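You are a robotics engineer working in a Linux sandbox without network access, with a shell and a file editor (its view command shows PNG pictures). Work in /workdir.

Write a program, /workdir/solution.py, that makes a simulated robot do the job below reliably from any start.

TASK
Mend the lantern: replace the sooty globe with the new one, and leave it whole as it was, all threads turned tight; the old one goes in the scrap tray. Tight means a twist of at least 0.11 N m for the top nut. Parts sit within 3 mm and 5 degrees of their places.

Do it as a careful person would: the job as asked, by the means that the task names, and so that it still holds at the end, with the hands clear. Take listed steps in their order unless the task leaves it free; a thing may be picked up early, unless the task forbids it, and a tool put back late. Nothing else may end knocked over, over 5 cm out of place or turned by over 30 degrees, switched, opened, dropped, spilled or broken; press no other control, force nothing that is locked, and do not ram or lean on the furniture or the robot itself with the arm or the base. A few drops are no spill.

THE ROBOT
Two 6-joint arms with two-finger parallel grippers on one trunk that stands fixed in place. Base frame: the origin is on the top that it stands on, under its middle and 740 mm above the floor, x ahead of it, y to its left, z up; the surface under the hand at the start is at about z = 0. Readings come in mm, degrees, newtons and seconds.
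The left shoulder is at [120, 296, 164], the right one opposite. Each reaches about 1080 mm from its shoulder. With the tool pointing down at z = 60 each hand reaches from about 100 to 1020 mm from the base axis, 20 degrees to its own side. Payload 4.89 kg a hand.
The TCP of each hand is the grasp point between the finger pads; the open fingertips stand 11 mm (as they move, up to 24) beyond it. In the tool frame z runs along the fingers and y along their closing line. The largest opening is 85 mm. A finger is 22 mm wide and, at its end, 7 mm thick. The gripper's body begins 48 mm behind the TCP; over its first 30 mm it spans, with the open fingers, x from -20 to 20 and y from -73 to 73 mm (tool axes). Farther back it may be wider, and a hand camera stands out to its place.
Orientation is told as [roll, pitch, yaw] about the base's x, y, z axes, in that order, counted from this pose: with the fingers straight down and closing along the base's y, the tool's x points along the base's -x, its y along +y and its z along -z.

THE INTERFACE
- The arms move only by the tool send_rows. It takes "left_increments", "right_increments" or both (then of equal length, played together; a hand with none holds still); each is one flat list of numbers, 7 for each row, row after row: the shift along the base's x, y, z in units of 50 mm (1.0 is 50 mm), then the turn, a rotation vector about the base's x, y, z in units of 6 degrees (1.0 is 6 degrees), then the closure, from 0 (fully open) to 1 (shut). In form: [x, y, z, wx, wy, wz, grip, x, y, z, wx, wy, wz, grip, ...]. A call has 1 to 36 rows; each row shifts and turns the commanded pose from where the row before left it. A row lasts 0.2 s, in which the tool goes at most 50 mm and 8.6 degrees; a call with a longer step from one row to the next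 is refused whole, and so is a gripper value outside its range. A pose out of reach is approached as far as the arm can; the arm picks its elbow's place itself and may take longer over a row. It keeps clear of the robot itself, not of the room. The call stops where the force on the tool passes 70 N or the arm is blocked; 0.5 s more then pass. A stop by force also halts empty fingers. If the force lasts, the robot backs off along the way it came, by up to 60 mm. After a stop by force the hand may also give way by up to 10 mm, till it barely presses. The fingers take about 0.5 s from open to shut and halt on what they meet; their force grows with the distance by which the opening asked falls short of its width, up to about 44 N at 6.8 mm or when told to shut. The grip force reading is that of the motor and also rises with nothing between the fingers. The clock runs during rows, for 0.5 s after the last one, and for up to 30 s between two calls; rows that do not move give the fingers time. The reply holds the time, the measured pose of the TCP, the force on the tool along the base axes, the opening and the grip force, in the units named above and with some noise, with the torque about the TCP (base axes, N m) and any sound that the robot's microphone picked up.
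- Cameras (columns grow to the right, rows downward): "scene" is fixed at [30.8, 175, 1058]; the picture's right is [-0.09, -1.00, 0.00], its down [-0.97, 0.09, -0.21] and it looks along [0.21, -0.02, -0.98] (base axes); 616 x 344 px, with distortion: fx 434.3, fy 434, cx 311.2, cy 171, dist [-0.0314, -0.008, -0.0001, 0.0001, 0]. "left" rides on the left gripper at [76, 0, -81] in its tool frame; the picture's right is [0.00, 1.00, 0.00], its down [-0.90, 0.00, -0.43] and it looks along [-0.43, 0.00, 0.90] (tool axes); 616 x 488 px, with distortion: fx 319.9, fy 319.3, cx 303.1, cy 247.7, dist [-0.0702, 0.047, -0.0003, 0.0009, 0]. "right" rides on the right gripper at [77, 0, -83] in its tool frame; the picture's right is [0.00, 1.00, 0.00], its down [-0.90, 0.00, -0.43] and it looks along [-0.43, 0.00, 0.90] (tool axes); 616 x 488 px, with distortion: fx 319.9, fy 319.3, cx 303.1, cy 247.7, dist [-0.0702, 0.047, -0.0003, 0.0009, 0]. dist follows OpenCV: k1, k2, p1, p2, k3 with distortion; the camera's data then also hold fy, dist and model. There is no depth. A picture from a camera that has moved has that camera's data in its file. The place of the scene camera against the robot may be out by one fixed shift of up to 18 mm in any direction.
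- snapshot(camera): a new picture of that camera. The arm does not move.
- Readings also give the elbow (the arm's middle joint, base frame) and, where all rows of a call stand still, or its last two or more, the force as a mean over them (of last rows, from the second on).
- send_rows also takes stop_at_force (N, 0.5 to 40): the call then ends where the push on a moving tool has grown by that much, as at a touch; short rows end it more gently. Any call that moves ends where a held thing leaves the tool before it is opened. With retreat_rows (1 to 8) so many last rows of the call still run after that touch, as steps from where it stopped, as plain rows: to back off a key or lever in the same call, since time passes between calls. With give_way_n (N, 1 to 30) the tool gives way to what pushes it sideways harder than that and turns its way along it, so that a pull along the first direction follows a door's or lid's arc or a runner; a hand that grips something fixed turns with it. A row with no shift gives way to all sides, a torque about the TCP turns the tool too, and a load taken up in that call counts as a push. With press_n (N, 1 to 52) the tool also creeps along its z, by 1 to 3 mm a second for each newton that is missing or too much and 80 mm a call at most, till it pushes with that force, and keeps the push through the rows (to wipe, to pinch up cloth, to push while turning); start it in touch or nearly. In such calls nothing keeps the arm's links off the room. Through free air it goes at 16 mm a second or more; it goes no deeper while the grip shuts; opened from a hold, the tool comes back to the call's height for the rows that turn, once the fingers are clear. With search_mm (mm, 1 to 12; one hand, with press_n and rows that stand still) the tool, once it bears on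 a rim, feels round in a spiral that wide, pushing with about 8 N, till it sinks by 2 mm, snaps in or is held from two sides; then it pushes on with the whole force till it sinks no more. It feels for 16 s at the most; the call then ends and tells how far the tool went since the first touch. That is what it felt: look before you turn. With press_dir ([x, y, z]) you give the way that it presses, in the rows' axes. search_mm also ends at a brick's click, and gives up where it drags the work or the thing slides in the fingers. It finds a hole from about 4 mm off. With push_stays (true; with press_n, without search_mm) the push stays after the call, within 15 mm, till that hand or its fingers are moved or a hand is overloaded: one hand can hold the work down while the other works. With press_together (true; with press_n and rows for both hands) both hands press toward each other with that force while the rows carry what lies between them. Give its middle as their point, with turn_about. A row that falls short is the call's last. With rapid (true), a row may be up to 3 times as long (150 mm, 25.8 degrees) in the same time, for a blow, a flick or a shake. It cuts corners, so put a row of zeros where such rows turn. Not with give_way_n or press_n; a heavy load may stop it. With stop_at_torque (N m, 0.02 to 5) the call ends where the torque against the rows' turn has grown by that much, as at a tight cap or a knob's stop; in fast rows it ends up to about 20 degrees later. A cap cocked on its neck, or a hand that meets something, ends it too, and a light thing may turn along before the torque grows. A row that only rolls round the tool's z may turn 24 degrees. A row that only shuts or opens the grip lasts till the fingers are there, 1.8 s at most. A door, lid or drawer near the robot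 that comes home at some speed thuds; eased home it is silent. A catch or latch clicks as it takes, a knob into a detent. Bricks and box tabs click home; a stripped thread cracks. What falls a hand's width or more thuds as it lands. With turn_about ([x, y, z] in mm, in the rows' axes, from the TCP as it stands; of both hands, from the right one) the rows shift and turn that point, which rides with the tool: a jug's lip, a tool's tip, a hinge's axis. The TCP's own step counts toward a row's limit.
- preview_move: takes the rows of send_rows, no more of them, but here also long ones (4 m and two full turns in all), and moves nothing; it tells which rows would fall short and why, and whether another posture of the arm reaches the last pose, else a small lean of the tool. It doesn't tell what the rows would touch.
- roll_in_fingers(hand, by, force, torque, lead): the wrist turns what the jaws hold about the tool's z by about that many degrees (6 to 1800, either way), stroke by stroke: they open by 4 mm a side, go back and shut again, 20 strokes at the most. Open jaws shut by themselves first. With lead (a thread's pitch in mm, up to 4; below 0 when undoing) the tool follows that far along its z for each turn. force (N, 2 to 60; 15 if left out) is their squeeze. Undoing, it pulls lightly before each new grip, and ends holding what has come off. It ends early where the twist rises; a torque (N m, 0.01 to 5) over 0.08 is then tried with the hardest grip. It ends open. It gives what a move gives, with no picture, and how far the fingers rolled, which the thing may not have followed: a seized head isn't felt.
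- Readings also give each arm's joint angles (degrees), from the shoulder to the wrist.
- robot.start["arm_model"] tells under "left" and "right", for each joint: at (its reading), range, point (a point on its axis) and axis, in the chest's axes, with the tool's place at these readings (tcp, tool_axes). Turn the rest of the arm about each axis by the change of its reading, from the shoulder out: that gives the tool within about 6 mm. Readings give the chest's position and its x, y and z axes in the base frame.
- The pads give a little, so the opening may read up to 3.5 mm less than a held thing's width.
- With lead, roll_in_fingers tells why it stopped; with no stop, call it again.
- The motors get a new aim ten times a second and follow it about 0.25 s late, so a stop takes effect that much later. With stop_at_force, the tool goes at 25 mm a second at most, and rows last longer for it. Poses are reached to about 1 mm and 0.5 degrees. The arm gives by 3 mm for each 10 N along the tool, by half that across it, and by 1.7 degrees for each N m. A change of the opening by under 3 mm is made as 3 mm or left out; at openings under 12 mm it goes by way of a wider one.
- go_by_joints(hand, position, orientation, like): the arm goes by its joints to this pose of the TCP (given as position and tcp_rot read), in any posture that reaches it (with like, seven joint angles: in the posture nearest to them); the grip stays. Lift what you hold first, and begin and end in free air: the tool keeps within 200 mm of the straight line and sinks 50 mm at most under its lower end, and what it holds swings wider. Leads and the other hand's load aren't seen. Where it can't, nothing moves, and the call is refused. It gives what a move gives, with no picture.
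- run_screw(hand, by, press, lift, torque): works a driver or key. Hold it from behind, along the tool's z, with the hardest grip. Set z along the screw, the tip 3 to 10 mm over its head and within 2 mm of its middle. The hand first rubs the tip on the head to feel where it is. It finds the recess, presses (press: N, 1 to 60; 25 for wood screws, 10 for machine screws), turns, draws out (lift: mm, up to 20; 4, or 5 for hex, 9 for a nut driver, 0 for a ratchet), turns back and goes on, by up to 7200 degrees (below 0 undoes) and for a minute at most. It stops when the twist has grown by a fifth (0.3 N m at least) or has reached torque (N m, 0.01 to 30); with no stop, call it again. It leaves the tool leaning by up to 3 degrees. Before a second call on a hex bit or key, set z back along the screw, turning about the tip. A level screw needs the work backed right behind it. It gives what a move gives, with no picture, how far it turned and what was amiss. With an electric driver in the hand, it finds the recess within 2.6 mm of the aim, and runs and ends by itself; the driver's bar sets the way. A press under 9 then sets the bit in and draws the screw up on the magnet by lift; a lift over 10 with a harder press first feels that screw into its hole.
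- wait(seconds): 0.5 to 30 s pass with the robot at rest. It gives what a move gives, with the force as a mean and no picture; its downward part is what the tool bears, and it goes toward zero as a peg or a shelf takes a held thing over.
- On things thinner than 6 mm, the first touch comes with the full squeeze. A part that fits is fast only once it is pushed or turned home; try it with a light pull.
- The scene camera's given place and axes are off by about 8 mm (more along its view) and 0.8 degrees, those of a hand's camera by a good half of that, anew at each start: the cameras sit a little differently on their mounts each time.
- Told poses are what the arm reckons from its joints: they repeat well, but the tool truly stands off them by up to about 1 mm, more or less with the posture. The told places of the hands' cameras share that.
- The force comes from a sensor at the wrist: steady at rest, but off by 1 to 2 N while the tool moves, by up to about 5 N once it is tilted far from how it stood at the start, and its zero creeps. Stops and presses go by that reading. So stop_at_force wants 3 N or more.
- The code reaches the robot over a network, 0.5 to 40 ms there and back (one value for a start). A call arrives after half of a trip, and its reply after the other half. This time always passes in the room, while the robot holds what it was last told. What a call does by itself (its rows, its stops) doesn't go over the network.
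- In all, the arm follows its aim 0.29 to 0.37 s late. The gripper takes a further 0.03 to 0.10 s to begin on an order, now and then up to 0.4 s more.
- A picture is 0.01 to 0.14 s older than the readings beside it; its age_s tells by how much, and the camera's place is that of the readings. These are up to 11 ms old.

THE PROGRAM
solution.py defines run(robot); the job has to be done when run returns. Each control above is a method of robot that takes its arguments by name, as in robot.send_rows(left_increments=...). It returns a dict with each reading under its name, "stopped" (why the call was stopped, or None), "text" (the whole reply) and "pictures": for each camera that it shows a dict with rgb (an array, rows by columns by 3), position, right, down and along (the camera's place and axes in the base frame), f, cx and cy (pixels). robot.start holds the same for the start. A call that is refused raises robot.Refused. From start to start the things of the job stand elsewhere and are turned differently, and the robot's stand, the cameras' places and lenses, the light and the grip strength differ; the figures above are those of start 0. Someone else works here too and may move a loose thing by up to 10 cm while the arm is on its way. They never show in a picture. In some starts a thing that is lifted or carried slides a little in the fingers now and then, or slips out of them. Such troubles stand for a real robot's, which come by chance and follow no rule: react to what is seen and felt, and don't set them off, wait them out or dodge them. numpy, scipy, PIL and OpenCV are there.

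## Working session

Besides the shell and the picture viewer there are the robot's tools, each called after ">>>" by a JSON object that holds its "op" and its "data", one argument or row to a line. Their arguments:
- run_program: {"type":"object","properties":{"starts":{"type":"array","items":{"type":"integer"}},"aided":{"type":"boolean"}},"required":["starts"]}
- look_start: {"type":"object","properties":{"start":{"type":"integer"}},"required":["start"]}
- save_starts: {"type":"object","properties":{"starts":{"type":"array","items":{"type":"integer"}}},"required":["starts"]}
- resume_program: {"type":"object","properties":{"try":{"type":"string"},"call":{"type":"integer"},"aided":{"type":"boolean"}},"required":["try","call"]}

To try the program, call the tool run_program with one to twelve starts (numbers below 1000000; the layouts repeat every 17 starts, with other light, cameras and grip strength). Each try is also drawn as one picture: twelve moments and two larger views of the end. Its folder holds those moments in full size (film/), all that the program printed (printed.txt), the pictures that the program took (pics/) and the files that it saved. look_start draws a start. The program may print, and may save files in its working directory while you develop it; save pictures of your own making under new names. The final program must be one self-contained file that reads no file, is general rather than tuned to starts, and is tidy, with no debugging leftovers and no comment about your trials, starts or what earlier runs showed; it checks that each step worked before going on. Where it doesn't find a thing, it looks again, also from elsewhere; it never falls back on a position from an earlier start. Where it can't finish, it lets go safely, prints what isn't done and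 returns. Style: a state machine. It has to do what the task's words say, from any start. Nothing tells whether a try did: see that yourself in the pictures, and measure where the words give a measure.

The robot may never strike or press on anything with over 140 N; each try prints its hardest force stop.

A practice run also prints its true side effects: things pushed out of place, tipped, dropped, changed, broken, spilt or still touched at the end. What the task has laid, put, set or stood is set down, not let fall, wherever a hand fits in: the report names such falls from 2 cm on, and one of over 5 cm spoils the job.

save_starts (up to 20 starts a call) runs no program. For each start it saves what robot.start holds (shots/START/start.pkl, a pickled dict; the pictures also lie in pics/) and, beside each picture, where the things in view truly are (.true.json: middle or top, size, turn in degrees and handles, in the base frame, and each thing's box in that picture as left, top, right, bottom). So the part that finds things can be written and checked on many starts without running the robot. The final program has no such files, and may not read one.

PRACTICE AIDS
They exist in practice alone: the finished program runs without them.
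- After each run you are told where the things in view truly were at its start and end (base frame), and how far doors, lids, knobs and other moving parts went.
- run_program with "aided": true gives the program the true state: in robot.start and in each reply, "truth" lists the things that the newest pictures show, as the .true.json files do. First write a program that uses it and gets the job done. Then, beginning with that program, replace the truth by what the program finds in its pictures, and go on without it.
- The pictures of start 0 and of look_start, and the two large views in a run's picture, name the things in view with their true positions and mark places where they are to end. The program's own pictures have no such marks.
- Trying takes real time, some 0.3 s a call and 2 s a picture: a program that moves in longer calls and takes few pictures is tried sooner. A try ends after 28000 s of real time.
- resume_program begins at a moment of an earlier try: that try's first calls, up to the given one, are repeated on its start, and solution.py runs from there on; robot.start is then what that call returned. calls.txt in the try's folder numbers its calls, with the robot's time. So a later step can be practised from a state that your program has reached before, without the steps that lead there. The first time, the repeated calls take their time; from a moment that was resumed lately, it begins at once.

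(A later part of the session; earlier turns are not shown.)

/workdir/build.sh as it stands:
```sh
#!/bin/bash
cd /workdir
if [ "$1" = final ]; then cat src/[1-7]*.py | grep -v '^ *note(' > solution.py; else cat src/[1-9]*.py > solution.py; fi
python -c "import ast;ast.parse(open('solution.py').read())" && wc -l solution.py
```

```bash
cd /workdir && sed -n 341,660p src/70_job.py; cat src/90_dev.py; cat lg.py
```

```text
        raise Trouble(f"the {arm.side} hand has no room to turn")

    @staticmethod
    def over_ground(arm, pose, ground):
        """How far the hand, open or shut on its part, stays over a level surface."""
        balls = np.vstack([arm.balls(pose, gap) for gap in (arm.hold.width, arm.hold.opening())])
        return float((balls[:, 2] - balls[:, 3]).min() - ground)

    def choose_grasp(self, part):
        """Put to use an arm and a hold for the part, best one that gets it to its goal; tell the pose."""
        goal, able = self.bench.goal(part), None
        for hold in part.holds:
            for arm in self.arms:
                pose = self.grasp_pose(arm, hold, part)
                if pose and (goal is None or hold.way or self.stance(arm, goal, [self.bench.tank])):
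                    return pose
                able = able or (arm if pose else None)
            if able:
                return self.grasp_pose(able, hold, part)
        return None

    def grasp_pose(self, arm, hold, part):
        body, poses, costs = self.bench.body(part), [], []
        arm.hold = hold
        for position, axes in hold.frames(body):
            pose = Pose.of(position, axes, arm.bearing(position))
            if length(pose.lean) < 60 and abs(arm.roll(pose)) < 168:
                lack = max(1.5 - self.over_ground(arm, pose, body.bottom()), 0)
                if lack < 4:
                    poses.append(pose.moved(lack * UP))
                    camera_below = axes[:, 0] @ body.axes[:, 2] < -0.2   # once the part is stood up
                    costs.append(length(pose.lean) / 2 + 5 * lack + 40 * camera_below)
        if not poses:
            return None
        prefer = 150.0 if part is self.bench.nut and hold.way == 0 else 0.0
        return self.choose(self.use(arm), poses, self.bench.together(part), 0, prefer, hold.opening(), np.array(costs))

    # Looking

    def look_round(self, looks):
        views = []
        for index, x, y, lean in looks:
            arm = self.use(self.arms[index])
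            pose = Pose(np.array([x, y, 400.0]), 0.0, np.array([0.0, lean, 0.0]))
            if arm.can_reach(pose):
                arm.travel(pose)
                views.append(arm.look())
        return views

    def overlook(self, place, yaw=None, z=CRUISE):
        """A view from straight over the place."""
        arm = self.arm
        over = Pose(at_height(place, z), self.work_yaw(arm, at_height(place, z)) if yaw is None else yaw)
        ahead = over.moved(55 * heading(over.yaw))
        arm.travel(ahead if arm.can_reach(ahead) else over)
        arm.grip(OPEN)
        return arm.look()

    def look_past_load(self):
        """See how the part sits in the fingers; the view that is given back is blind to it."""
        arm = self.arm
        view = arm.look()
        doubt = [0.2, 0.2, 5.0, 0.15, 0.15] if arm.hold is NUT_HOLDS[0] else [1.0, 1.0, 5.0, 1.0, 1.0]
        body = fit(arm.carried(), [view], np.array(doubt), (20, 14, 9, 5, 3, 2))
        if body.support > LIKELY:
            arm.carry(body)
        view = view.without([arm.carried()])
        self.bench.glance(view, self.part)
        return view

    def find_at(self, part, place, where):
        """Look closely whether the lost part is about this place; tell whether it is."""
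        bench = self.bench
        arm = next((arm for arm in self.arms if self.stance(self.use(arm), at_height(place, CRUISE))), None)
        if arm is None:
            return False
        view = self.overlook(place)
        part.where = where
        try:
            places = [place] if where is Where.ROD else bench.glimpses(part, [view], area_round(place, 160))[:2]
            self.examine(part, view, [guess for place in places for guess in bench.guesses(part, place)])
        except Trouble:
            part.where = Where.LOST
        return part.where is where

    def examine(self, thing, view, guesses):
        """Settle which guess at the thing is right, by views all round it.

        The first time that an arm does so, it also learns how its camera truly sits on the hand.
        """
        arm, bench = self.arm, self.bench
        views, bodies = [bench.alone(thing, view)], []
        for guess in guesses:
            doubt = np.array([30.0, 30.0, 6.0, 20.0 if guess.tilt() % 180 > 1 else 0.0, 0.0])
            body = fit(guess, views, doubt, (12, 9, 6, 4, 3, 2))
            if body.support > LIKELY:
                bodies.append((replace(body, foot=at_height(body.foot, guess.foot[2])), doubt))
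        if not bodies:
            raise Trouble(f"the {thing.name} is not there")
        bodies.sort(key=lambda pair: -pair[0].support)
        views += [bench.alone(thing, view) for view in self.circle(thing, bodies[0][0])]
        results = []
        for start, doubt in bodies[:6]:
            learn = not arm.calibrated
            doubt = doubt * [1, 1, 0, 1, 0] if learn else np.array([30.0, 30.0, 10.0, 20.0, 20.0])
            arm.mount *= not learn
            body = fit(start, views[:1], doubt, (12, 9, 6, 4, 2), learn) if learn else start
            body = fit(body, views, doubt, (20, 15, 12, 8, 5, 3, 2, 2) if learn else (9, 6, 4, 3, 2, 2), learn)
            results.append((body.support - 0.02 * max(abs(body.bottom() - start.bottom()) - 4, 0), body, arm.mount.copy()))
        score, body, arm.mount[:] = max(results, key=lambda result: result[0])
        singles = [fit(body, [view], spans=(3, 2)) for view in views]
        if score < 0.5 or any(single.support > LIKELY and apart(single.foot, body.foot) > 1.5 for single in singles):
            arm.mount *= arm.calibrated
            raise Trouble(f"the views of the {thing.name} do not agree")
        arm.calibrated = True
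        thing.place, thing.axes = body.foot, body.axes if body.tilt() > 6 else None
        if thing.axes is None:
            thing.place = at_height(body.middle(), body.foot[2] if abs(body.foot[2]) > 2 else 0)
        note("EXAMINED", thing.name, thing.where, body.middle(), body.tilt(), body.axes[:, 2], score)

    def circle(self, thing, body):
        """Three views from close over the body, with the hand turned a different way for each."""
        arm, but = self.arm, self.bench.together(thing)
        for z in (HOVER if self.bench.tank in but else body.top() + 90, HOVER, CRUISE):
            place = at_height(body.middle(), z)
            try:
                low, high = self.sweep(arm, place, but)
            except Trouble:
                continue
            middle, spread, views = (low + high) / 2, min((high - low) / 2, 120), []
            arm.travel(Pose(place, middle))
            for yaw in (middle, middle + spread, middle - spread):
                arm.go(Pose(place, yaw), angle=22)
                views.append(arm.look())
            return views
        raise Trouble(f"there is no room to look round the {thing.name}")

    def check_seated(self, part):
        view = self.arm.look()
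        self.bench.sight(self.bench.tank, view)
        seat = self.bench.body(part)
        body = fit(seat, [view], np.full(5, 3.0))
        note("seated", part.name, body.foot - seat.foot, body.tilt(), body.support)
        if body.support < LIKELY or length(body.foot - seat.foot) > 3 or body.tilt() > 5:
            self.part = part
            self.lose(seat.foot)
            raise Trouble(f"the {part.name} does not sit as it should")

    # Handling

    def lose(self, place):
        self.part.where, self.part.place, self.arm.load = Where.LOST, place, None
        self.tight = self.tight and self.part is self.bench.old

    def close_in(self, grasp):
        """Bring the open fingers round the part, looking again at each stage."""
        arm, bench, part = self.arm, self.bench, self.part
        thing, foot = bench.bearer(part), bench.body(part).foot
        if not arm.calibrated:
            view, known = self.overlook(thing.place, z=400), bench.body(thing)
            found = candidates(view, known.stack, area_round(thing.place, 200)) if thing.axes is None else []
            self.examine(thing, view, [known] + [replace(known, foot=place) for place, _ in found])
        top = max(bench.body(other).top() for other in bench.together(part) if other.where is not Where.LANTERN)
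        lead = (top + 14 - grasp.position[2]) / -grasp.axes()[2, 2] + fingertip(arm.hold.opening())
        for _ in range(5):
            if apart(arm.aim.position, bench.body(part).middle()) > 15 or arm.aim.position[2] > top + 100:
                view = self.overlook(bench.body(part).middle(), grasp.yaw)
                bench.glance(view, thing)
                if bench.sight(thing, view) > 25:
                    continue
            grasp, foot = grasp.moved(bench.body(part).foot - foot), bench.body(part).foot
            if bench.clearance(arm.balls(grasp, arm.hold.opening()), bench.together(part)) < -5:
                raise Trouble(f"there is no room round the {part.name} any more")
            close = apart(arm.aim.position, grasp.backed(lead).position) < 15 and length(grasp.lean) < 1
            (arm.go if close else arm.travel)(grasp.backed(lead))
            if bench.sight(thing, arm.look()) > 4:
                continue
            grasp, foot = grasp.moved(bench.body(part).foot - foot), bench.body(part).foot
            arm.asked_gap = arm.hold.opening()
            arm.go(grasp.backed(lead))
            if not arm.feel(grasp, 4.0) and (arm.hold.way or bench.sight(thing, arm.look()) < 2):
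                arm.settle(grasp.moved(bench.body(part).foot - foot))
                return
            arm.asked_gap = OPEN if arm.hold.way == 0 else arm.asked_gap
            arm.go(grasp.backed(lead))
        raise Trouble(f"the fingers do not get round the {part.name}")

    def clasp(self, squeeze):
        self.arm.grip(self.arm.hold.width - squeeze)
        if not self.arm.has_hold():
            self.lose(self.bench.body(self.part).spot())
            raise Trouble(f"the fingers have missed the {self.part.name}")

    def lift(self):
        """Draw the part up till it is clear of whatever it stood on."""
        arm, part, start = self.arm, self.part, self.arm.aim
        body, where = self.bench.body(part), part.where
        if where is Where.LANTERN:
            body.foot[2] = arm.pose.position[2] - part.grip()
        arm.carry(body)
        part.where = Where.HAND
        try:
            self.draw_clear()
        except Trouble:
            if arm.has_hold():
                arm.feel(start, 4.0)
                arm.load, part.where = None, where
                if part is self.bench.nut and where is Where.ROD:
                    part.where, self.turns_up = Where.LANTERN, min(self.turns_up, TURNS - 1)
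            raise
        self.look_past_load()

    def draw_clear(self):
        arm, body = self.arm, self.arm.carried()
        threaded = apart(body.middle(), self.bench.tank.place) < 45 and body.bottom() > 70
        rise = ROD_TOP + 5 - body.bottom() if threaded else 12
        if rise > 0 and arm.feel(arm.aim.moved(rise * UP), 4.0, force=4.5):
            raise Trouble(f"the {self.part.name} does not come free")

    def release(self, where):
        self.part.place, self.part.axes, self.part.where = self.arm.carried().foot, None, where
        self.arm.let_go()

    def set_down(self, spot, yaw, where, lean=90.0):
        """Lower the part onto the spot, let it go and see that it stands."""
        arm, part = self.arm, self.part
        if where is Where.TABLE:
            arm.travel(arm.pose_for(spot + 27 * UP, yaw, lean))
            self.look_past_load()
        arm.go(arm.pose_for(spot + 12 * UP, yaw, lean), step=10)
        met = arm.feel(arm.aim.moved(-30 * UP), 1.5)
        body = arm.carried()
        if met and body.bottom() > spot[2] + 8 and arm.hold.way == 0:
            self.bench.bare[self.bench.chart.distances(spot) < 30] = False
            raise Trouble(f"the {part.name} does not find its footing")
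        self.release(where)
        if body.tilt() > 3 or not met:
            self.lose(spot)
        arm.go(arm.aim.backed(55), step=10 if part.where is Where.LOST else 40)
        if part.where is where:
            part.place[2] = spot[2]
            self.bench.sight(part, arm.look())

    def line_up(self, yaw):
        """Hold the part upright just over the end of the rod."""
        arm, tank = self.arm, self.bench.tank
        arm.travel(arm.pose_for(at_height(tank.place, ROD_TOP + 12), yaw))
        for _ in range(5):
            shift = self.bench.sight(tank, self.look_past_load())
            if shift > 15:
                arm.travel(arm.pose_for(at_height(tank.place, ROD_TOP + 12), yaw))
                continue
            arm.settle(arm.pose_for(at_height(tank.place, ROD_TOP + 6), yaw))
            if shift < 1.5:
                return
        raise Trouble("the lantern does not stay put")

    def slide_down(self):
        """Lower the part to its seat, trying a little to each side where it catches."""
        arm, line, seat = self.arm, self.arm.aim, self.part.seat
        for attempt, nudge in enumerate([0] * 3 + NUDGES):
            seated = arm.aim.moved((seat - arm.carried().foot[2]) * UP)
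            met = self.part is self.bench.new and arm.aim.distance_to(seated) > 20 and arm.feel(seated.backed(12), 5.0)
            met = met or arm.feel(seated.backed(-6), 1.5)
            note("slide", self.part.name, met, arm.carried().foot[2] - seat, arm.force)
            if met and arm.carried().foot[2] < seat + 3:
                return
            push = arm.force
            arm.move(arm.aim.moved(4 * UP))
            push = at_height(push - arm.force, 0)
            if attempt == 0:
                self.look_past_load()
            if attempt < 3:
                nudge = arm.aim.position - line.position + unit(push) * min(2 * length(push), 1.2)
            arm.move(line.moved(nudge).at(arm.aim.position[2]))
        raise Trouble(f"the {self.part.name} does not go down to its seat")

    # Turning the nut

    def nut_grasp(self, yaw):
        nut = self.bench.nut
        z = nut.seat + PITCH * np.clip(self.turns_up, 0, TURNS) + nut.grip()
        return Pose(at_height(self.bench.tank.place, z), yaw)

    def reach_for_nut(self, undoing):
        """Get the fingers round the nut, ready for a stroke; tell the arm and its range of yaws."""
        self.part, place = self.bench.nut, self.nut_grasp(0).position
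        arm = self.arm_over(place, place[2])
        arm.hold = self.part.holds[0]
        low, high = self.sweep(arm, place, [self.bench.tank])
        self.close_in(self.nut_grasp(low if undoing else high))
        return arm, low, high

    def stroke(self, yaw, pace, twist):
        """Turn the nut with a light press till the hand is at this yaw; tell whether it stuck before."""
        arm, start = self.arm, self.arm.aim.yaw
        stopped = arm.move(arm.aim.moved(yaw=yaw - start), angle=pace, press_n=4, stop_at_torque=twist)
        self.turns_up += (arm.aim.yaw - start) / 360
        return stopped

    def holds_fast(self):
        """Whether the thread holds the nut against a light pull."""
        arm, start = self.arm, self.arm.aim
        fast = arm.feel(start.moved(6 * UP), 0.5, force=3.0)
        if fast:
            arm.move(arm.aim.at(start.position[2]))
        return fast

    def regrip(self, yaw):
        """Let the nut go, roll the hand back and take the nut again."""
        arm = self.arm
        arm.grip(60.0)
        arm.go(replace(arm.aim, yaw=yaw), self.nut_grasp(yaw), angle=22)
        self.clasp(SQUEEZE)


def run(robot):
    Job(robot).run()


# ---- development only ----
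import pickle as _pickle, sys as _sys, time as _time, traceback as _tb
np.set_printoptions(precision=2, suppress=True, linewidth=200)
_LOG, _TXT = [], []
def note(*a):
    _TXT.append("      * " + " ".join(f"{x:.2f}" if isinstance(x, float) else str(x) for x in a))
_print = print
def print(*a):
    note("PRINT", *a); _print(*a)
class _Spy:
    def __init__(s, r):
        s._r, s.start, s.Refused = r, r.start, r.Refused
        _LOG.append(("start", {}, s._slim(r.start)))
    def _slim(s, r):
        r = dict(r); r["pictures"] = {k: {a: b for a, b in p.items() if a != "rgb"} for k, p in (r.get("pictures") or {}).items()}
        return r
    def __getattr__(s, name):
        def call(**k):
            f, who = _sys._getframe(1), []
            while f and f.f_code.co_name != "run":
                if not f.f_code.co_name.startswith("<"): who.append(f.f_code.co_name)
                f = f.f_back
            try: r = getattr(s._r, name)(**k)
            except s.Refused as e:
                _LOG.append((name, k, str(e))); note("REFUSED", name, e); raise
            _LOG.append((name, k, s._slim(r)))
            who = "/".join(who[::-1]); n = len(_LOG) - 1
            h = k.get("camera") or ("left" if "left_increments" in k else "right")
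            if name == "send_rows":
                g = {a: b for a, b in k.items() if "incr" not in a}
                _TXT.append(f"{n} {r['time']} {who} {h[0]} x{len(k[h+'_increments'])//7} {g or ''} {r[h+'_position']} {r[h+'_tcp_rot']} F{r[h+'_force']} T{r[h+'_ft_torque'][2]} g{r[h+'_finger_gap']}/{r[h+'_finger_force']} " + (str(r["stopped"])[:150] if r["stopped"] else "") + " ".join(l for l in r["text"].split("\n") if "sound" in l or "heard" in l))
            elif name == "snapshot":
                _TXT.append(f"{n} {who} SNAP {h} " + " ".join(f"{t['name'].split()[-1] if 'globe' not in t['name'] else t['name'][:3]}{[round(v,1) for v in t['centre']]}y{t['yaw']:.0f}t{t['tilt']}" for t in r.get("truth") or [] if "centre" in t and "leaf" not in t["name"]))
            elif "short" in r["text"]:
                _TXT.append(f"{n} {who} PREVIEW {r['text'][:200]}")
            return r
        return call
MOST_TROUBLES = 6
_fit = fit
def fit(body, views, *a, **k):
    b = _fit(body, views, *a, **k); who = _sys._getframe(1)
    who = who.f_back.f_code.co_name if who.f_code.co_name.startswith("<") else who.f_code.co_name
    up = _sys._getframe(1); names = []
    while up and len(names) < 4: names.append(up.f_code.co_name); up = up.f_back
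    if "search" in names[:2] or ("glance" in names and apart(b.foot, body.foot) < 8) or (b.support < 0.3 and ("glance" in names or who == "examine")): return b
    note("fit", who, f"v{len(views)}", len(body.stack), int(body.stack[0][0].radius), b.foot, "d", b.foot - body.foot, "lean", swing(UP, b.axes[:, 2])[:2], "sup", b.support, *(["mount", views[0].mount] if a[2:] and a[2] else []))
    return b
def run(robot):
    t = _time.time()
    try: Job(_Spy(robot)).run()
    except Exception:
        note(_tb.format_exc()); raise
    finally:
        open("log.txt", "w").write("\n".join(_TXT) + "\n"); _pickle.dump(_LOG, open("log.pkl", "wb"))
        _print(len(_LOG), "calls", round(_time.time() - t), "s")
import sys,re,glob
d=glob.glob(f'/workdir/runs/{sys.argv[1]}*')[0]; a=int(sys.argv[2]) if len(sys.argv)>2 else 0; b=int(sys.argv[3]) if len(sys.argv)>3 else 10**6
n=0; seen={}
for l in open(d+'/log.txt'):
    l=l.rstrip()
    m=re.match(r'(\d+) ',l)
    if m: n=int(m[1])
    if ' SNAP ' in l:
        h,t=l.split(' SNAP '); items=re.findall(r'(\w+)(\[[^]]*\]y-?\d+t\d+)',t)
        ch=[k+v.replace('.0','').replace(' ','') for k,v in items if seen.get(k)!=v]; seen.update(items)
        l=h.split()[0]+' '+h.split()[1].split('/')[0]+'..'+h.split('/')[-2][-9:]+' SNAP '+' '.join(ch)
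    if not a<=n<=b: continue
    if '* fit' in l:
        s=float(l.split('sup ')[1].split()[0])
        if s<0.3 and 'd [' in l and 'look_past' not in l: continue
        l=l.replace('lean [0. 0.] ','').replace('      * fit','  *')
    l=re.sub(r'stopped in row (\d+).*?: the (\w+ \w+).*',r'STOP \1 \2',l)
    l=l.replace('/move ',' ').replace('stop_at_force','saf').replace('stop_at_torque','sat').replace("'",'').replace(', ',',').replace('/travel/go','/tr')
    l=re.sub(r'^(\d+) [\d.]+ (\w+)/(?:\w+/)+(\w+/\w+) ',r'\1 \2../\3 ',l)
    l=re.sub(r' +',' ',l)
    print(l[:int(sys.argv[4]) if len(sys.argv)>4 else 170])
```

```bash
cd /workdir && ./build.sh && nproc
```

```text
1735 solution.py
2
```

>>> {"op": "run_program", "data": {
  "starts": [1,6,9,10],
  "aided": true
}}

```text
start 1: the program ran to its end; ended at 189 s after 91 calls; force stops 0; side effects: none; picture: runs/017_start1/film.png
truly, at the start (base frame, mm): lantern tank middle [205.0, 12.0, 97.0], turned -112.0 degrees; new globe middle [341.0, -254.0, 35.0], turned -153.0 degrees; lantern hood middle [205.0, 12.0, 165.0], turned -112.0 degrees; top nut middle [205.0, 12.0, 194.0], turned -112.0 degrees; sooty globe middle [205.0, 12.0, 119.0], turned -112.0 degrees; scrap tray top [230.0, 300.0, 4.0], turned -90.0 degrees; lantern leaflet middle [582.0, 356.0, 133.0], turned -91.0 degrees
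truly, at the end (base frame, mm): lantern tank middle [206.0, 11.0, 97.0], turned -110.0 degrees; new globe middle [341.0, -254.0, 35.0], turned -153.0 degrees; lantern hood middle [206.0, 11.0, 165.0], turned -91.0 degrees; top nut middle [174.0, -159.0, 10.0], turned 38.0 degrees; sooty globe middle [206.0, 11.0, 119.0], turned -91.0 degrees; scrap tray top [230.0, 300.0, 4.0], turned -90.0 degrees
park: the left hand falls short
recover: the left hand falls short
recover: the left hand falls short
recover: the left hand falls short
recover: the left hand falls short
recover: the left hand falls short
recover: the left hand falls short
give_up: the left hand falls short
give_up: the left hand falls short
Not done: the sooty globe is not in its place; the new globe is not in its place; the top nut is not in its place; the top nut is not known to be tight.
92 calls 399 s

start 6: the program ran to its end; ended at 802 s after 565 calls; force stops 0; side effects: none; picture: runs/017_start6/film.png
truly, at the start (base frame, mm): lantern tank middle [177.0, 13.0, 97.0], turned -163.0 degrees; new globe middle [110.0, -125.0, 35.0], turned -75.0 degrees; lantern hood middle [177.0, 13.0, 165.0], turned -163.0 degrees; top nut middle [177.0, 13.0, 194.0], turned -163.0 degrees; sooty globe middle [177.0, 13.0, 119.0], turned -163.0 degrees; scrap tray top [304.0, 262.0, 4.0], turned -135.0 degrees; lantern leaflet middle [590.0, 75.0, 133.0], turned -144.0 degrees
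truly, at the end (base frame, mm): lantern tank middle [177.0, 11.0, 97.0], turned -164.0 degrees; new globe middle [176.0, 12.0, 119.0], turned -53.0 degrees; lantern hood middle [176.0, 12.0, 164.0], turned -102.0 degrees; top nut middle [177.0, 11.0, 194.0], turned 48.0 degrees; sooty globe middle [305.0, 259.0, 39.0], turned -124.0 degrees; scrap tray top [304.0, 262.0, 4.0], turned -135.0 degrees; scrap tray middle [304.0, 262.0, 13.0], turned -135.0 degrees
seat: the new globe does not sit as it should
take: the top nut is not as it was
thread: the nut has not caught the thread
The lantern is mended.
566 calls 1485 s

start 9: the program ran to its end; ended at 583 s after 339 calls; force stops 0; side effects: none; picture: runs/017_start9/film.png
truly, at the start (base frame, mm): lantern tank middle [230.0, 111.0, 97.0], turned -146.0 degrees; new globe middle [103.0, 162.0, 35.0], turned 62.0 degrees; lantern hood middle [230.0, 111.0, 165.0], turned -146.0 degrees; top nut middle [230.0, 111.0, 194.0], turned -146.0 degrees; scrap tray top [445.0, 403.0, 4.0], turned -135.0 degrees; scrap tray middle [445.0, 403.0, 13.0], turned -135.0 degrees
truly, at the end (base frame, mm): lantern tank middle [229.0, 111.0, 97.0], turned -145.0 degrees; lantern hood middle [229.0, 112.0, 164.0], turned -99.0 degrees; top nut middle [229.0, 111.0, 194.0], turned 52.0 degrees; sooty globe middle [446.0, 403.0, 39.0], turned -106.0 degrees; scrap tray top [445.0, 403.0, 4.0], turned -135.0 degrees; scrap tray middle [445.0, 403.0, 13.0], turned -135.0 degrees
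seat: the new globe does not sit as it should
The lantern is mended.
340 calls 1139 s

start 10: the program ran to its end; ended at 606 s after 336 calls; force stops 0; side effects: none; picture: runs/017_start10/film.png
truly, at the start (base frame, mm): lantern tank middle [131.0, -15.0, 97.0], turned -95.0 degrees; new globe middle [199.0, -178.0, 35.0], turned -23.0 degrees; lantern hood middle [131.0, -15.0, 165.0], turned -95.0 degrees; top nut middle [131.0, -15.0, 194.0], turned -95.0 degrees; scrap tray top [191.0, 146.0, 4.0], turned 7.0 degrees; lantern leaflet middle [517.0, 388.0, 133.0], turned -100.0 degrees; scrap tray middle [191.0, 146.0, 13.0], turned 7.0 degrees
truly, at the end (base frame, mm): lantern tank middle [129.0, -13.0, 97.0], turned -97.0 degrees; new globe middle [129.0, -14.0, 119.0], turned -89.0 degrees; lantern hood middle [129.0, -13.0, 164.0], turned -93.0 degrees; top nut middle [129.0, -13.0, 194.0], turned 46.0 degrees; sooty globe middle [191.0, 146.0, 39.0], turned -38.0 degrees; scrap tray top [191.0, 146.0, 4.0], turned 7.0 degrees; lantern leaflet middle [517.0, 388.0, 133.0], turned -100.0 degrees
The lantern is mended.
337 calls 1253 s
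```

```bash
cd /workdir && python lg.py 017_start1 55 200 200 | head -90
```

```text
55 100.5 unscrew/stroke l x17 {press_n: 4,sat: 0.1} [130.1,-14.8,211.7] [-0.1,-0.4,-33.5] F[3.8,-1.5,5.3] T0.0 g24.3/17.7
56 102.8 unscrew/regrip/grip l x2 [131.0,-14.9,211.4] [-0.1,-0.3,-33.4] F[-0.3,0.6,0.5] T0.02 g59.7/0.1
57 105.7 unscrew/regrip/go l x11 [128.9,-14.8,211.1] [-0.1,-0.1,146.3] F[0.2,-0.4,0.3] T0.01 g59.7/0.1
58 106.8 unscrew/regrip/go l x2 [129.1,-13.8,213.3] [-0.1,-0.1,146.4] F[0.1,-0.8,0.2] T0.02 g59.7/0.1
59 unscrew../clasp/grip l x2 [129.1,-13.7,213.5] [-0.1,-0.1,146.8] F[0.1,0.3,0.8] T0.02 g24.3/17.3
60 114.7 unscrew/stroke l x17 {press_n: 4,sat: 0.1} [130.9,-14.2,214.2] [-0.2,-0.2,-33.4] F[2.7,-2.7,4.9] T-0.03 g24.3/17.9
61 116.8 unscrew/regrip/grip l x2 [131.3,-14.9,213.9] [-0.1,-0.1,-33.3] F[-0.2,0.6,0.6] T-0.01 g60.0/0.0
62 119.7 unscrew/regrip/go l x11 [127.2,-13.5,212.1] [0.3,0.2,146.5] F[0.5,0.2,0.5] T0.01 g60.0/0.0
63 120.8 unscrew/regrip/go l x2 [129.2,-13.9,213.1] [-0.2,0.0,146.5] F[0.6,-0.4,0.1] T0.0 g60.0/0.1
64 unscrew../clasp/grip l x2 [129.2,-13.9,213.2] [-0.2,0.0,146.5] F[-0.2,-0.2,0.3] T0.0 g24.3/17.6
65 127.0 unscrew/stroke l x17 {press_n: 4,sat: 0.1} [130.5,-14.3,213.9] [-0.3,-0.2,-33.2] F[3.6,-2.0,3.0] T-0.02 g24.3/18.0
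66 129.4 unscrew/regrip/grip l x2 [131.1,-14.4,213.7] [-0.2,-0.1,-33.1] F[-0.5,-0.2,-0.4] T0.0 g60.0/0.0
67 132.3 unscrew/regrip/go l x11 [129.2,-14.4,212.5] [-0.1,0.1,146.4] F[0.1,-0.6,0.7] T0.02 g60.0/0.1
68 unscrew../clasp/grip l x2 [129.5,-13.9,212.6] [-0.2,0.1,146.4] F[0.2,-0.6,1.3] T0.02 g24.3/18.1
69 138.6 unscrew/stroke l x17 {press_n: 4,sat: 0.1} [130.8,-14.5,213.0] [-0.2,-0.3,-33.4] F[2.0,-3.6,4.9] T-0.03 g24.3/17.7
70 140.3 unscrew/regrip/grip l x2 [130.9,-14.6,212.9] [-0.2,-0.3,-33.3] F[-0.3,-0.2,1.0] T0.0 g59.7/0.0
71 143.2 unscrew/regrip/go l x11 [129.1,-14.2,213.0] [-0.4,-0.1,146.3] F[-0.2,-0.4,0.6] T0.0 g59.7/0.0
72 unscrew../clasp/grip l x2 [129.3,-13.9,213.2] [-0.2,0.1,146.3] F[0.5,-0.3,-0.3] T0.01 g24.3/18.5
73 151.1 unscrew/stroke l x17 {press_n: 4,sat: 0.1} [130.8,-14.6,213.5] [-0.2,-0.3,-33.4] F[3.1,-1.6,2.9] T-0.01 g24.3/17.6
74 152.8 unscrew/regrip/grip l x2 [130.9,-14.6,213.5] [-0.2,-0.2,-33.4] F[-0.2,-0.5,0.3] T0.01 g59.7/0.0
75 155.7 unscrew/regrip/go l x11 [129.5,-14.5,213.5] [-0.2,-0.1,146.4] F[-0.7,0.1,0.1] T0.01 g60.0/0.0
76 unscrew../clasp/grip l x2 [129.7,-14.1,213.5] [-0.2,-0.1,146.3] F[-0.2,0.1,0.0] T-0.01 g24.3/18.2
77 161.9 unscrew/stroke l x17 {press_n: 4,sat: 0.1} [130.5,-14.2,214.1] [-0.2,-0.1,-33.5] F[3.6,-0.3,3.0] T0.0 g24.3/17.7
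78 163.6 unscrew/regrip/grip l x2 [130.5,-14.2,214.0] [-0.2,-0.1,-33.4] F[0.1,0.1,0.3] T0.01 g59.7/0.1
79 166.5 unscrew/regrip/go l x11 [129.5,-13.9,213.6] [-0.1,0.0,146.6] F[-0.2,-0.3,0.1] T0.0 g59.7/0.1
80 unscrew../clasp/grip l x2 [129.6,-13.8,213.8] [-0.1,0.0,146.6] F[0.2,0.2,0.4] T-0.01 g24.3/20.2
81 172.1 unscrew/stroke l x17 {press_n: 4,sat: 0.1} [130.4,-14.6,214.4] [-0.2,-0.3,-33.4] F[3.0,-0.2,5.6] T0.0 g24.3/19.8
82 173.8 unscrew/regrip/grip l x2 [130.6,-14.6,214.3] [-0.2,-0.2,-33.5] F[1.0,-0.8,0.3] T0.02 g60.8/0.0
83 176.8 unscrew/regrip/go l x11 [129.5,-14.1,214.5] [-0.2,0.0,146.3] F[-0.4,0.2,-0.5] T0.01 g60.8/0.0
84 unscrew../clasp/grip l x2 [129.5,-14.1,214.7] [-0.2,0.0,146.3] F[-0.4,0.0,0.0] T-0.01 g24.3/17.5
85 183.0 unscrew/stroke l x17 {press_n: 4,sat: 0.1} [130.5,-14.4,214.9] [-0.1,-0.2,-33.7] F[3.2,0.1,3.0] T0.0 g24.3/18.0
86 184.2 unscrew/holds_fast/feel l x14 {saf: 3.0} [130.6,-14.4,214.9] [-0.1,-0.1,-33.8] F[1.3,-0.2,0.4] T0.03 g24.3/17.8 STOP 3 force on
87 185.3 unscrew/holds_fast l x2 [130.3,-14.3,215.0] [0.0,-0.2,-33.8] F[3.3,-0.5,0.2] T0.01 g24.3/17.7
88 186.6 unscrew/regrip/grip l x2 [129.2,-14.3,215.1] [-0.3,0.2,-33.8] F[-0.4,0.6,-0.1] T0.01 g59.7/0.1
89 189.5 unscrew/regrip/go l x11 [129.6,-13.7,216.9] [-0.5,0.1,147.0] F[-0.6,0.5,-0.4] T0.0 g59.7/0.2
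90 unscrew../clasp/grip l x2 [129.5,-13.9,217.0] [-0.4,0.1,147.0] F[-0.8,0.1,-0.6] T0.01 g24.3/17.8
91 196.9 unscrew/stroke l x17 {press_n: 4,sat: 0.1} [130.4,-14.4,217.3] [-0.1,-0.2,-33.1] F[2.8,0.7,5.1] T-0.03 g24.3/17.7
92 198.1 unscrew/holds_fast/feel l x14 {saf: 3.0} [130.5,-14.4,217.3] [-0.2,-0.2,-33.1] F[0.8,-0.2,0.5] T0.01 g24.3/17.8 STOP 3 force on
93 199.2 unscrew/holds_fast l x2 [130.1,-14.4,217.4] [-0.1,-0.3,-33.1] F[2.6,-0.5,0.5] T0.0 g24.3/17.5
94 200.7 unscrew/regrip/grip l x2 [130.2,-14.4,217.4] [-0.3,0.2,-33.1] F[-1.2,-0.1,0.1] T-0.01 g60.0/0.0
95 203.6 unscrew/regrip/go l x11 [130.0,-14.6,217.1] [0.0,-0.1,146.4] F[-0.3,0.0,-0.4] T0.01 g60.0/0.0
96 unscrew../clasp/grip l x2 [130.2,-14.3,217.3] [-0.1,-0.1,146.4] F[0.2,0.4,0.1] T0.0 g24.3/17.5
97 209.9 unscrew/stroke l x17 {press_n: 4,sat: 0.1} [130.2,-14.6,217.3] [-0.2,0.0,-33.4] F[-0.7,0.9,5.4] T-0.01 g24.3/17.9
98 213.4 unscrew/holds_fast/feel l x14 {saf: 3.0} [129.5,-14.2,222.0] [-0.2,0.1,-33.5] F[-0.1,0.1,-0.9] T0.0 g24.3/17.4
99 unscrew../draw_clear/feel l x3 {saf: 4.5} [129.5,-14.2,226.6] [-0.2,0.1,-33.5] F[-0.1,-0.2,-1.4] T0.0 g24.3/17.6
100 unscrew..past_load SNAP tank[130,-14,97]y-94t0 hood[130,-14,165]y-89t0 nut[130,-14,209]y72t0 soo[129,-14,119]y-90t0
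 * look_past_load v1 1 12 [129.29 -14.26 198.08] d [-0.05 0.06 -1.52] lean [-0.02 -0.03] sup 0.49
 * choose -138.24 [ 0.24 0.04 -0. ] room 37.51
102 221.1 park/set_down/tr l x27 [299.8,-50.1,54.5] [-0.4,0.2,-138.2] F[-0.8,0.4,-0.1] T0.0 g24.3/18.1
103 park..past_load SNAP nut[300,-50,37]y-33t0
 * look_past_load v1 1 12 [299.63 -49.62 27.68] d [-0.14 0.15 1.7 ] lean [0.18 0.07] sup 0.65
104 222.5 park/set_down/go l x3 [300.3,-50.2,38.2] [-0.4,0.2,-138.2] F[-0.3,-0.7,-1.0] T0.03 g24.3/17.6
105 225.1 park/set_down/feel l x22 {saf: 3.5} [300.6,-50.4,27.4] [-0.4,0.2,-138.2] F[-0.6,0.0,0.0] T0.02 g24.3/18.0 STOP 10 force on
106 park../let_go/grip l x2 [300.5,-50.4,27.4] [-0.4,0.2,-138.2] F[-0.3,-0.1,0.0] T0.0 g85.1/0.0
107 227.9 park/set_down/go l x3 [300.2,-50.5,82.8] [-0.4,0.2,-138.2] F[0.0,0.5,-0.9] T0.02 g85.1/0.1
108 park..set_down SNAP nut[301,-50,10]y-33t0
 * follow v1 1 12 [299.25 -49.62 0. ] d [-1.18 0.3 0. ] sup 0.85
 * choose -60.00 [ 0. 0. -0.] room 40.00
111 take../rise/go l x8 [300.4,-50.3,319.8] [-0.4,0.2,-138.2] F[-0.3,0.0,-0.1] T0.0 g85.1/0.1
112 take../overlook/tr l x13 [157.5,-61.6,320.1] [0.1,0.2,-60.3] F[-0.2,0.1,0.4] T0.0 g85.1/0.1
113 take..overlook SNAP 
 * follow v1 3 58 [128.98 -13.11 0. ] d [-0.36 1.21 0. ] sup 0.81
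114 235.8 take/close_in/tr l x7 [129.2,-12.8,219.2] [-0.2,0.0,-60.3] F[-0.6,-0.1,0.8] T0.01 g85.1/0.2
115 take..close_in SNAP 
 * follow v1 3 58 [128.96 -13.24 0. ] d [-0.02 -0.12 0. ] sup 0.88
116 237.0 take/close_in/go l x2 [129.2,-12.8,219.3] [-0.2,0.0,-60.3] F[-0.6,-0.1,0.7] T0.01 g85.1/0.0
117 239.7 take/close_in/feel l x10 {saf: 3.5} [129.4,-12.8,184.5] [-0.2,0.0,-60.3] F[0.0,-0.8,0.5] T0.02 g85.1/0.0
118 take..close_in SNAP 
 * follow v1 3 58 [129.26 -13.2 0. ] d [0.29 0.04 0. ] sup 0.76
119 240.9 take/close_in/settle l x2 [129.4,-12.8,184.6] [-0.2,0.0,-60.3] F[0.0,-0.7,0.4] T0.03 g85.1/0.1
120 242.4 take/clasp/grip l x2 [129.3,-12.8,184.6] [-0.2,0.0,-60.3] F[-0.1,-0.7,0.4] T0.02 g42.0/28.8
121 take../draw_clear/feel l x15 {saf: 4.5} [129.8,-12.7,238.7] [-0.2,0.0,-60.3] F[-0.4,0.2,-0.5] T-0.01 g42.0/28.7
122 take..past_load SNAP hood[130,-14,218]y-89t0
 * look_past_load v1 1 49 [129.33 -12.77 198.79] d [-0.43 0.33 -0.41] lean [0.12 0.06] sup 0.79
123 park/choose/can_reach PREVIEW left hand would fall short: row 6,7,8,9,10,11 (row 6: the arm would meet the other arm; short by 31.0 mm and 15.0 degrees; no clear posture reaches the last pose from
124 park/choose/can_reach PREVIEW left hand would fall short: row 5,6,7,8,9 (row 5: the arm would meet the other arm; short by 17.0 mm and 4.0 degrees; no clear posture reaches the last pose from here
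125 park/choose/can_reach PREVIEW left hand would fall short: row 6,7,8,9,10,11,12,13 (row 6: the arm would meet the other arm; short by 4.0 mm and 3.0 degrees; no clear posture reaches the last pose 
126 park/choose/can_reach PREVIEW left hand would fall short: row 4,5,6,7,8 (row 4: the arm would meet the other arm; short by 11.0 mm and 0.0 degrees; no clear posture reaches the last pose from here
127 park/choose/can_reach PREVIEW left hand would fall short: row 6,7,8,9,10,11 (row 6: the arm would meet the other arm; short by 23.0 mm and 12.0 degrees; no clear posture reaches the last pose from
128 park/choose/can_reach PREVIEW left hand would fall short: row 5,6,7,8,9 (row 5: the arm would meet the other arm; short by 17.0 mm and 5.0 degrees; no clear posture reaches the last pose from here
 * choose -44.38 [-0.24 0.05 0. ] room 40.00
130 251.8 park/set_down/tr l x22 [411.5,-109.6,66.7] [-0.3,0.0,-44.6] F[-0.5,0.2,-0.5] T0.01 g42.0/29.0
131 park..past_load SNAP hood[412,-110,47]y-74t0
 * look_past_load v1 1 49 [ 411. -109.42 26.95] d [-0.02 0.43 0.16] lean [-0.07 0.17] sup 0.90
132 253.2 park/set_down/go l x3 [411.3,-109.7,51.7] [-0.3,0.0,-44.6] F[0.1,-0.6,-0.4] T0.03 g42.0/28.6
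133 256.0 park/set_down/feel l x22 {saf: 3.5} [411.3,-109.9,39.6] [-0.2,0.0,-44.6] F[-0.4,0.1,1.4] T0.03 g42.0/29.2 STOP 11 force on
134 park../let_go/grip l x2 [411.3,-109.8,39.5] [-0.2,0.0,-44.6] F[-0.4,0.2,0.8] T0.03 g85.1/0.0
135 258.8 park/set_down/go l x3 [411.3,-109.7,94.4] [-0.2,0.0,-44.6] F[-0.8,-0.3,-0.4] T0.0 g85.1/0.1
136 park..set_down SNAP hood[412,-111,20]y-74t0
 * follow v1 1 49 [ 411.09 -109.89 0. ] d [ 0.24 -0.23 0. ] sup 0.94
```

```bash
cd /workdir && sed -i "s|glob.glob(f'/workdir/runs/{sys.argv\[1\]}\*')\[0\]|sorted(glob.glob(f'/workdir/runs/{sys.argv[1]}*'))[0]|" lg.py && python lg.py 017_start1 72 200 260 | head -50; ls runs/017_start1/ runs/017_start1/film
```

```text
72 166.2 unscrew/stroke l x27 {press_n: 4,sat: 0.1} [206.7,11.5,217.2] [0.0,-0.1,97.7] F[0.3,0.3,3.1] T-0.01 g24.4/18.0
73 169.6 unscrew/holds_fast/feel l x14 {saf: 3.0} [206.2,11.7,221.8] [0.0,-0.1,97.4] F[0.5,-0.3,-0.7] T0.0 g24.4/18.2
74 unscrew../draw_clear/feel l x3 {saf: 4.5} [206.5,11.6,226.5] [0.0,-0.1,97.4] F[0.3,0.1,-0.7] T-0.01 g24.4/17.7
75 unscrew..past_load SNAP tank[206,11,97]y-110t0 hood[206,11,165]y-91t0 nut[206,11,210]y112t0 soo[206,11,119]y-91t0
 * look_past_load v1 1 12 [206.91 11.4 199.44] d [ 0.01 -0.03 -0.06] lean [0.01 0.01] sup 0.65
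76 park/choose/can_reach PREVIEW left hand would fall short: row 9,10,11 (row 9: the arm would meet the other arm; short by 10.0 mm and 1.0 degrees; no clear posture reaches the last pose from here; it does with the tool turned by
 * choose 24.31 [ 0.03 -0.08 0. ] room 34.25
78 175.6 park/set_down/tr l x18 [175.2,-159.3,52.7] [0.3,0.1,24.1] F[0.4,-0.3,-0.2] T0.0 g24.4/18.4
79 park..past_load SNAP nut[174,-159,36]y38t0
 * look_past_load v1 1 12 [ 175.04 -159.76 26.68] d [ 0.05 -0.1 1.05] lean [0.21 0.29] sup 0.78
80 177.0 park/set_down/go l x3 [175.2,-159.6,37.4] [0.3,0.1,24.2] F[0.1,0.1,0.2] T0.02 g24.4/18.1
81 179.4 park/set_down/feel l x22 {saf: 3.5} [175.1,-159.7,27.2] [0.3,0.1,24.2] F[0.4,0.0,0.4] T0.01 g24.4/18.0 STOP 10 force on
82 park../let_go/grip l x2 [175.1,-159.7,27.1] [0.3,0.1,24.2] F[0.3,-0.1,0.2] T0.02 g85.1/0.0
83 182.0 park/set_down/go l x3 [175.3,-159.8,66.0] [0.3,0.1,24.2] F[0.6,-0.1,-0.4] T-0.01 g85.1/0.0
 * PRINT park: the left hand falls short
84 182.8 recover/rise/go l x9 [175.2,-159.8,65.8] [0.3,0.1,24.2] F[0.6,-0.1,-0.3] T0.0 g85.1/0.0
 * PRINT recover: the left hand falls short
85 183.7 recover/rise/go l x9 [175.3,-159.8,65.9] [0.3,0.1,24.2] F[1.0,0.0,-0.2] T0.0 g85.1/0.1
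 * PRINT recover: the left hand falls short
86 184.6 recover/rise/go l x9 [175.2,-159.8,65.8] [0.3,0.1,24.2] F[0.6,0.1,-0.4] T0.0 g85.1/0.1
 * PRINT recover: the left hand falls short
87 185.5 recover/rise/go l x9 [175.3,-159.8,65.9] [0.3,0.1,24.2] F[0.8,-0.1,-0.2] T0.0 g85.1/0.1
 * PRINT recover: the left hand falls short
88 186.3 recover/rise/go l x9 [175.3,-159.8,65.8] [0.3,0.1,24.2] F[0.4,0.0,-0.1] T0.0 g85.1/0.0
 * PRINT recover: the left hand falls short
89 187.2 recover/rise/go l x9 [175.3,-159.8,65.8] [0.3,0.1,24.2] F[0.9,0.2,-0.3] T0.0 g85.1/0.0
 * PRINT recover: the left hand falls short
90 give_up../rise/go l x9 [175.2,-159.8,65.8] [0.3,0.1,24.2] F[0.9,-0.1,-0.2] T-0.01 g85.1/0.0
 * PRINT give_up: the left hand falls short
91 give_up../rise/go l x9 [175.3,-159.8,65.8] [0.3,0.1,24.2] F[0.5,-0.2,-0.3] T0.0 g85.1/0.1
 * PRINT give_up: the left hand falls short
 * PRINT Not done: the sooty globe is not in its place; the new globe is not in its place; the top nut is not in its place; the top nut is not known to be tight.
runs/017_start1/:
calls.txt
film
film.png
log.pkl
log.txt
pics
printed.txt
solution.py

runs/017_start1/film:
00_0s.png
01_12s.png
02_34s.png
03_47s.png
04_58s.png
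05_80s.png
06_94s.png
07_115s.png
08_129s.png
09_144s.png
10_176s.png
11_189s.png
```

View /workdir/runs/017_start1/film.png

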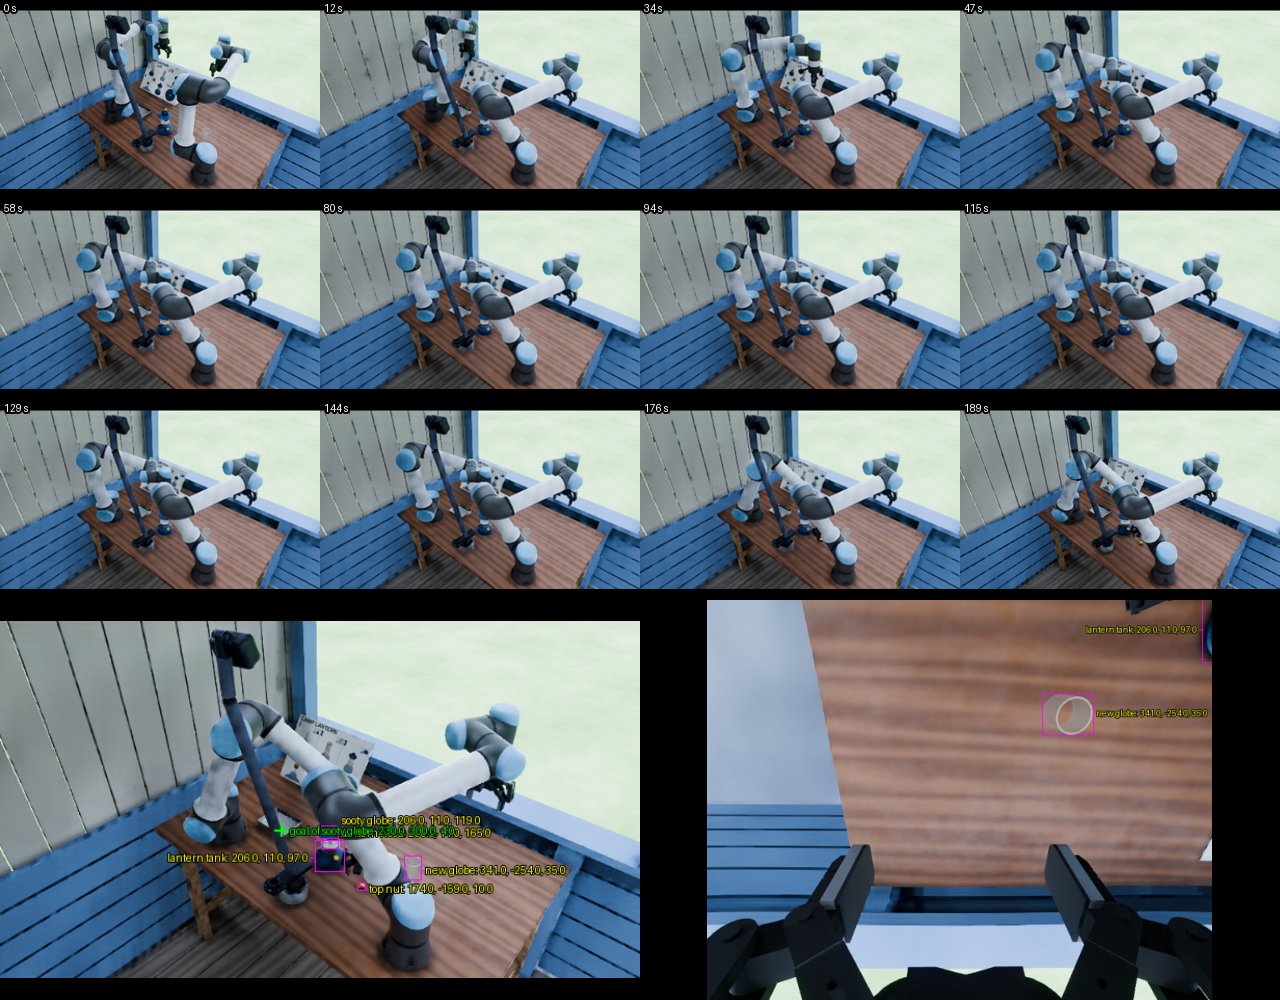

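```bash
cd /workdir && grep -n "PRINT" runs/017_start6/log.txt runs/017_start9/log.txt | head; n=$(grep -B8 "PRINT seat" runs/017_start9/log.txt | grep -o '^[0-9]*' | head -1); python lg.py 017_start9 $((n-6)) $((n+32)) 200 | grep -v PREVIEW
```

```text
runs/017_start6/log.txt:201:      * PRINT seat: the new globe does not sit as it should
runs/017_start6/log.txt:345:      * PRINT take: the top nut is not as it was
runs/017_start6/log.txt:556:      * PRINT thread: the nut has not caught the thread
runs/017_start6/log.txt:719:      * PRINT The lantern is mended.
runs/017_start9/log.txt:201:      * PRINT seat: the new globe does not sit as it should
runs/017_start9/log.txt:434:      * PRINT The lantern is mended.
149 269.0 seat/line_up/tr l x15 [228.4,112.3,273.0] [0.0,0.7,-39.1] F[-0.8,-0.4,-0.5] T0.01 g56.4/20.7
150 seat..past_load SNAP new[229,112,240]y68t0
 * look_past_load v1 1 29 [228.69 112.4 204.96] d [ 0.53 0.07 -0.22] lean [-0.12 -0.13] sup 0.77
 * follow v1 1 58 [229.09 111.54 0. ] d [0.1 0.07 0. ] sup 0.86
151 270.2 seat/line_up/settle l x2 [228.5,112.2,267.6] [0.0,0.7,-39.1] F[0.3,-0.5,-0.2] T0.02 g56.4/20.4
152 271.3 seat/line_up/settle l x2 [229.2,111.4,267.6] [0.0,0.7,-39.1] F[0.0,-0.9,-0.4] T0.01 g56.4/20.5
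153 276.4 seat/slide_down/feel l x22 {saf: 3.5} [229.2,110.9,164.9] [0.0,0.7,-39.1] F[0.0,-0.5,-0.1] T0.02 g56.4/20.7
154 279.2 seat/slide_down/feel l x13 {saf: 3.5} [229.4,111.0,152.1] [0.0,0.6,-39.1] F[0.1,-0.5,0.3] T0.01 g56.4/20.6 STOP 12 force on
 * slide new globe True 0.06 [ 0.1 -0.5 0.3]
155 seat../let_go/grip l x2 [229.4,110.9,152.0] [0.2,1.1,-39.1] F[0.0,-0.4,0.3] T0.01 g85.2/0.0
156 282.0 seat/go l x4 [229.5,111.5,245.2] [0.2,1.1,-39.1] F[0.0,-0.6,-0.3] T0.0 g85.2/0.1
157 seat..ck_seated SNAP new[230,111,119]y68t0
 * follow v1 2 58 [229.28 111.64 0. ] d [0.19 0.1 0. ] sup 0.85
 * check_seated v1 1 29 [226.34 112.62 86.16] d [-2.94 0.98 2.16] lean [0.52 1.96] sup 0.56
 * seated new globe [-2.94 0.98 2.16] 2.03 0.56
 * PRINT seat: the new globe does not sit as it should
158 283.6 recover/rise/go l x4 [229.6,111.3,320.4] [0.0,0.3,-39.1] F[0.3,-0.6,-0.3] T0.01 g85.2/0.1
159 survey../use/tr l x15 [369.8,439.6,400.5] [0.1,0.2,0.3] F[-0.2,-0.5,-0.3] T-0.01 g85.2/0.0
161 289.4 survey/look_round/tr r x7 [329.3,-300.6,400.6] [-0.1,30.0,-0.1] F[-0.2,-1.5,0.5] T-0.08 g85.2/0.1
162 survey..ook_round SNAP 
163 survey../use/tr r x7 [369.4,-439.9,400.3] [-0.1,0.3,-0.2] F[0.6,0.1,-0.9] T-0.01 g85.2/0.0
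165 294.6 survey/look_round/tr l x12 [330.4,139.7,400.4] [0.5,30.2,0.2] F[1.1,-0.8,0.7] T-0.08 g85.2/0.1
166 survey..ook_round SNAP 
168 297.2 survey/look_round/tr l x9 [400.2,379.3,400.5] [0.2,20.3,0.0] F[0.7,-1.4,1.0] T-0.07 g85.2/0.0
169 survey..ook_round SNAP 
170 survey../use/tr l x6 [370.0,439.4,400.4] [0.0,0.3,0.0] F[0.3,-1.0,-0.1] T0.01 g85.2/0.0
172 302.4 survey/look_round/tr r x13 [399.2,-60.0,399.5] [0.1,20.0,-0.2] F[0.0,-1.0,0.0] T-0.03 g85.2/0.0
173 survey..ook_round SNAP 
174 seek../use/tr r x13 [369.2,-440.3,400.2] [0.0,0.0,0.0] F[0.0,0.6,-0.1] T0.0 g85.2/0.0
 * choose -38.50 [0. 0. 0.] room 40.00
 * choose -38.50 [0. 0. 0.] room 40.00
178 seek../overlook/tr l x15 [273.7,78.4,319.8] [0.0,0.2,-38.5] F[0.4,-0.4,-0.2] T0.01 g85.2/0.0
179 seek..overlook SNAP 
 * examine v1 1 29 [229.55 111.39 88.02] d [-1.31 -1.48 4.92] sup 0.93
 * examine v1 1 29 [229.53 111.41 88.33] d [-1.33 -1.46 -2.77] sup 0.93
 * examine v1 1 29 [229.48 111.46 89.09] d [ -1.38 -1.41 -24.01] sup 0.95
 * examine v1 1 29 [205.97 106.49 99.8 ] d [-12.92 -6.38 6.62] lean [-4.59 19.96] sup 0.31
 * examine v1 1 29 [205.98 107.31 106.26] d [-12.91 -5.56 -16.91] lean [-3.99 19.97] sup 0.33
 * examine v1 1 29 [225.48 90.37 82.93] d [ 0.6 -12.13 -10.25] lean [-19.95 5.33] sup 0.40
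 * examine v1 1 29 [224.93 90.38 85.07] d [ 0.06 -12.12 -16.1 ] lean [-19.82 5.57] sup 0.43
 * examine v1 1 29 [250.6 122.13 91.17] d [ 7.77 9.26 -2. ] lean [ 10.43 -19.78] sup 0.37
 * examine v1 1 29 [240.82 117.82 109.34] d [-2.01 4.95 8.17] lean [ 4.76 -19.96] sup 0.33
 * examine v1 1 29 [238.4 132.66 97.91] d [1.55 9.42 4.73] lean [18.41 -8.09] sup 0.31
 * examine v1 1 29 [237.47 133.49 102.78] d [ 0.62 10.25 -20.4 ] lean [18.85 -7.32] sup 0.31
 * examine v1 1 29 [223. 134.14 99.15] d [-1.88 10.91 -2.02] lean [19.93 5.37] sup 0.33
181 seek../circle/tr l x6 [229.2,111.1,245.4] [0.0,0.2,-38.4] F[-0.4,-0.3,0.5] T0.02 g85.2/0.0
182 seek../circle/go l x2 [229.1,111.1,245.4] [0.0,0.2,-38.4] F[-0.3,-0.4,0.5] T0.03 g85.2/0.1
183 seek..circle SNAP 
184 seek../circle/go l x7 [229.2,111.1,245.3] [0.1,0.1,81.5] F[-0.4,-0.7,-0.3] T0.01 g85.2/0.1
185 seek..circle SNAP 
186 seek../circle/go l x12 [229.1,110.9,245.1] [-0.1,0.0,-158.6] F[0.6,-0.4,0.5] T0.0 g85.2/0.1
```

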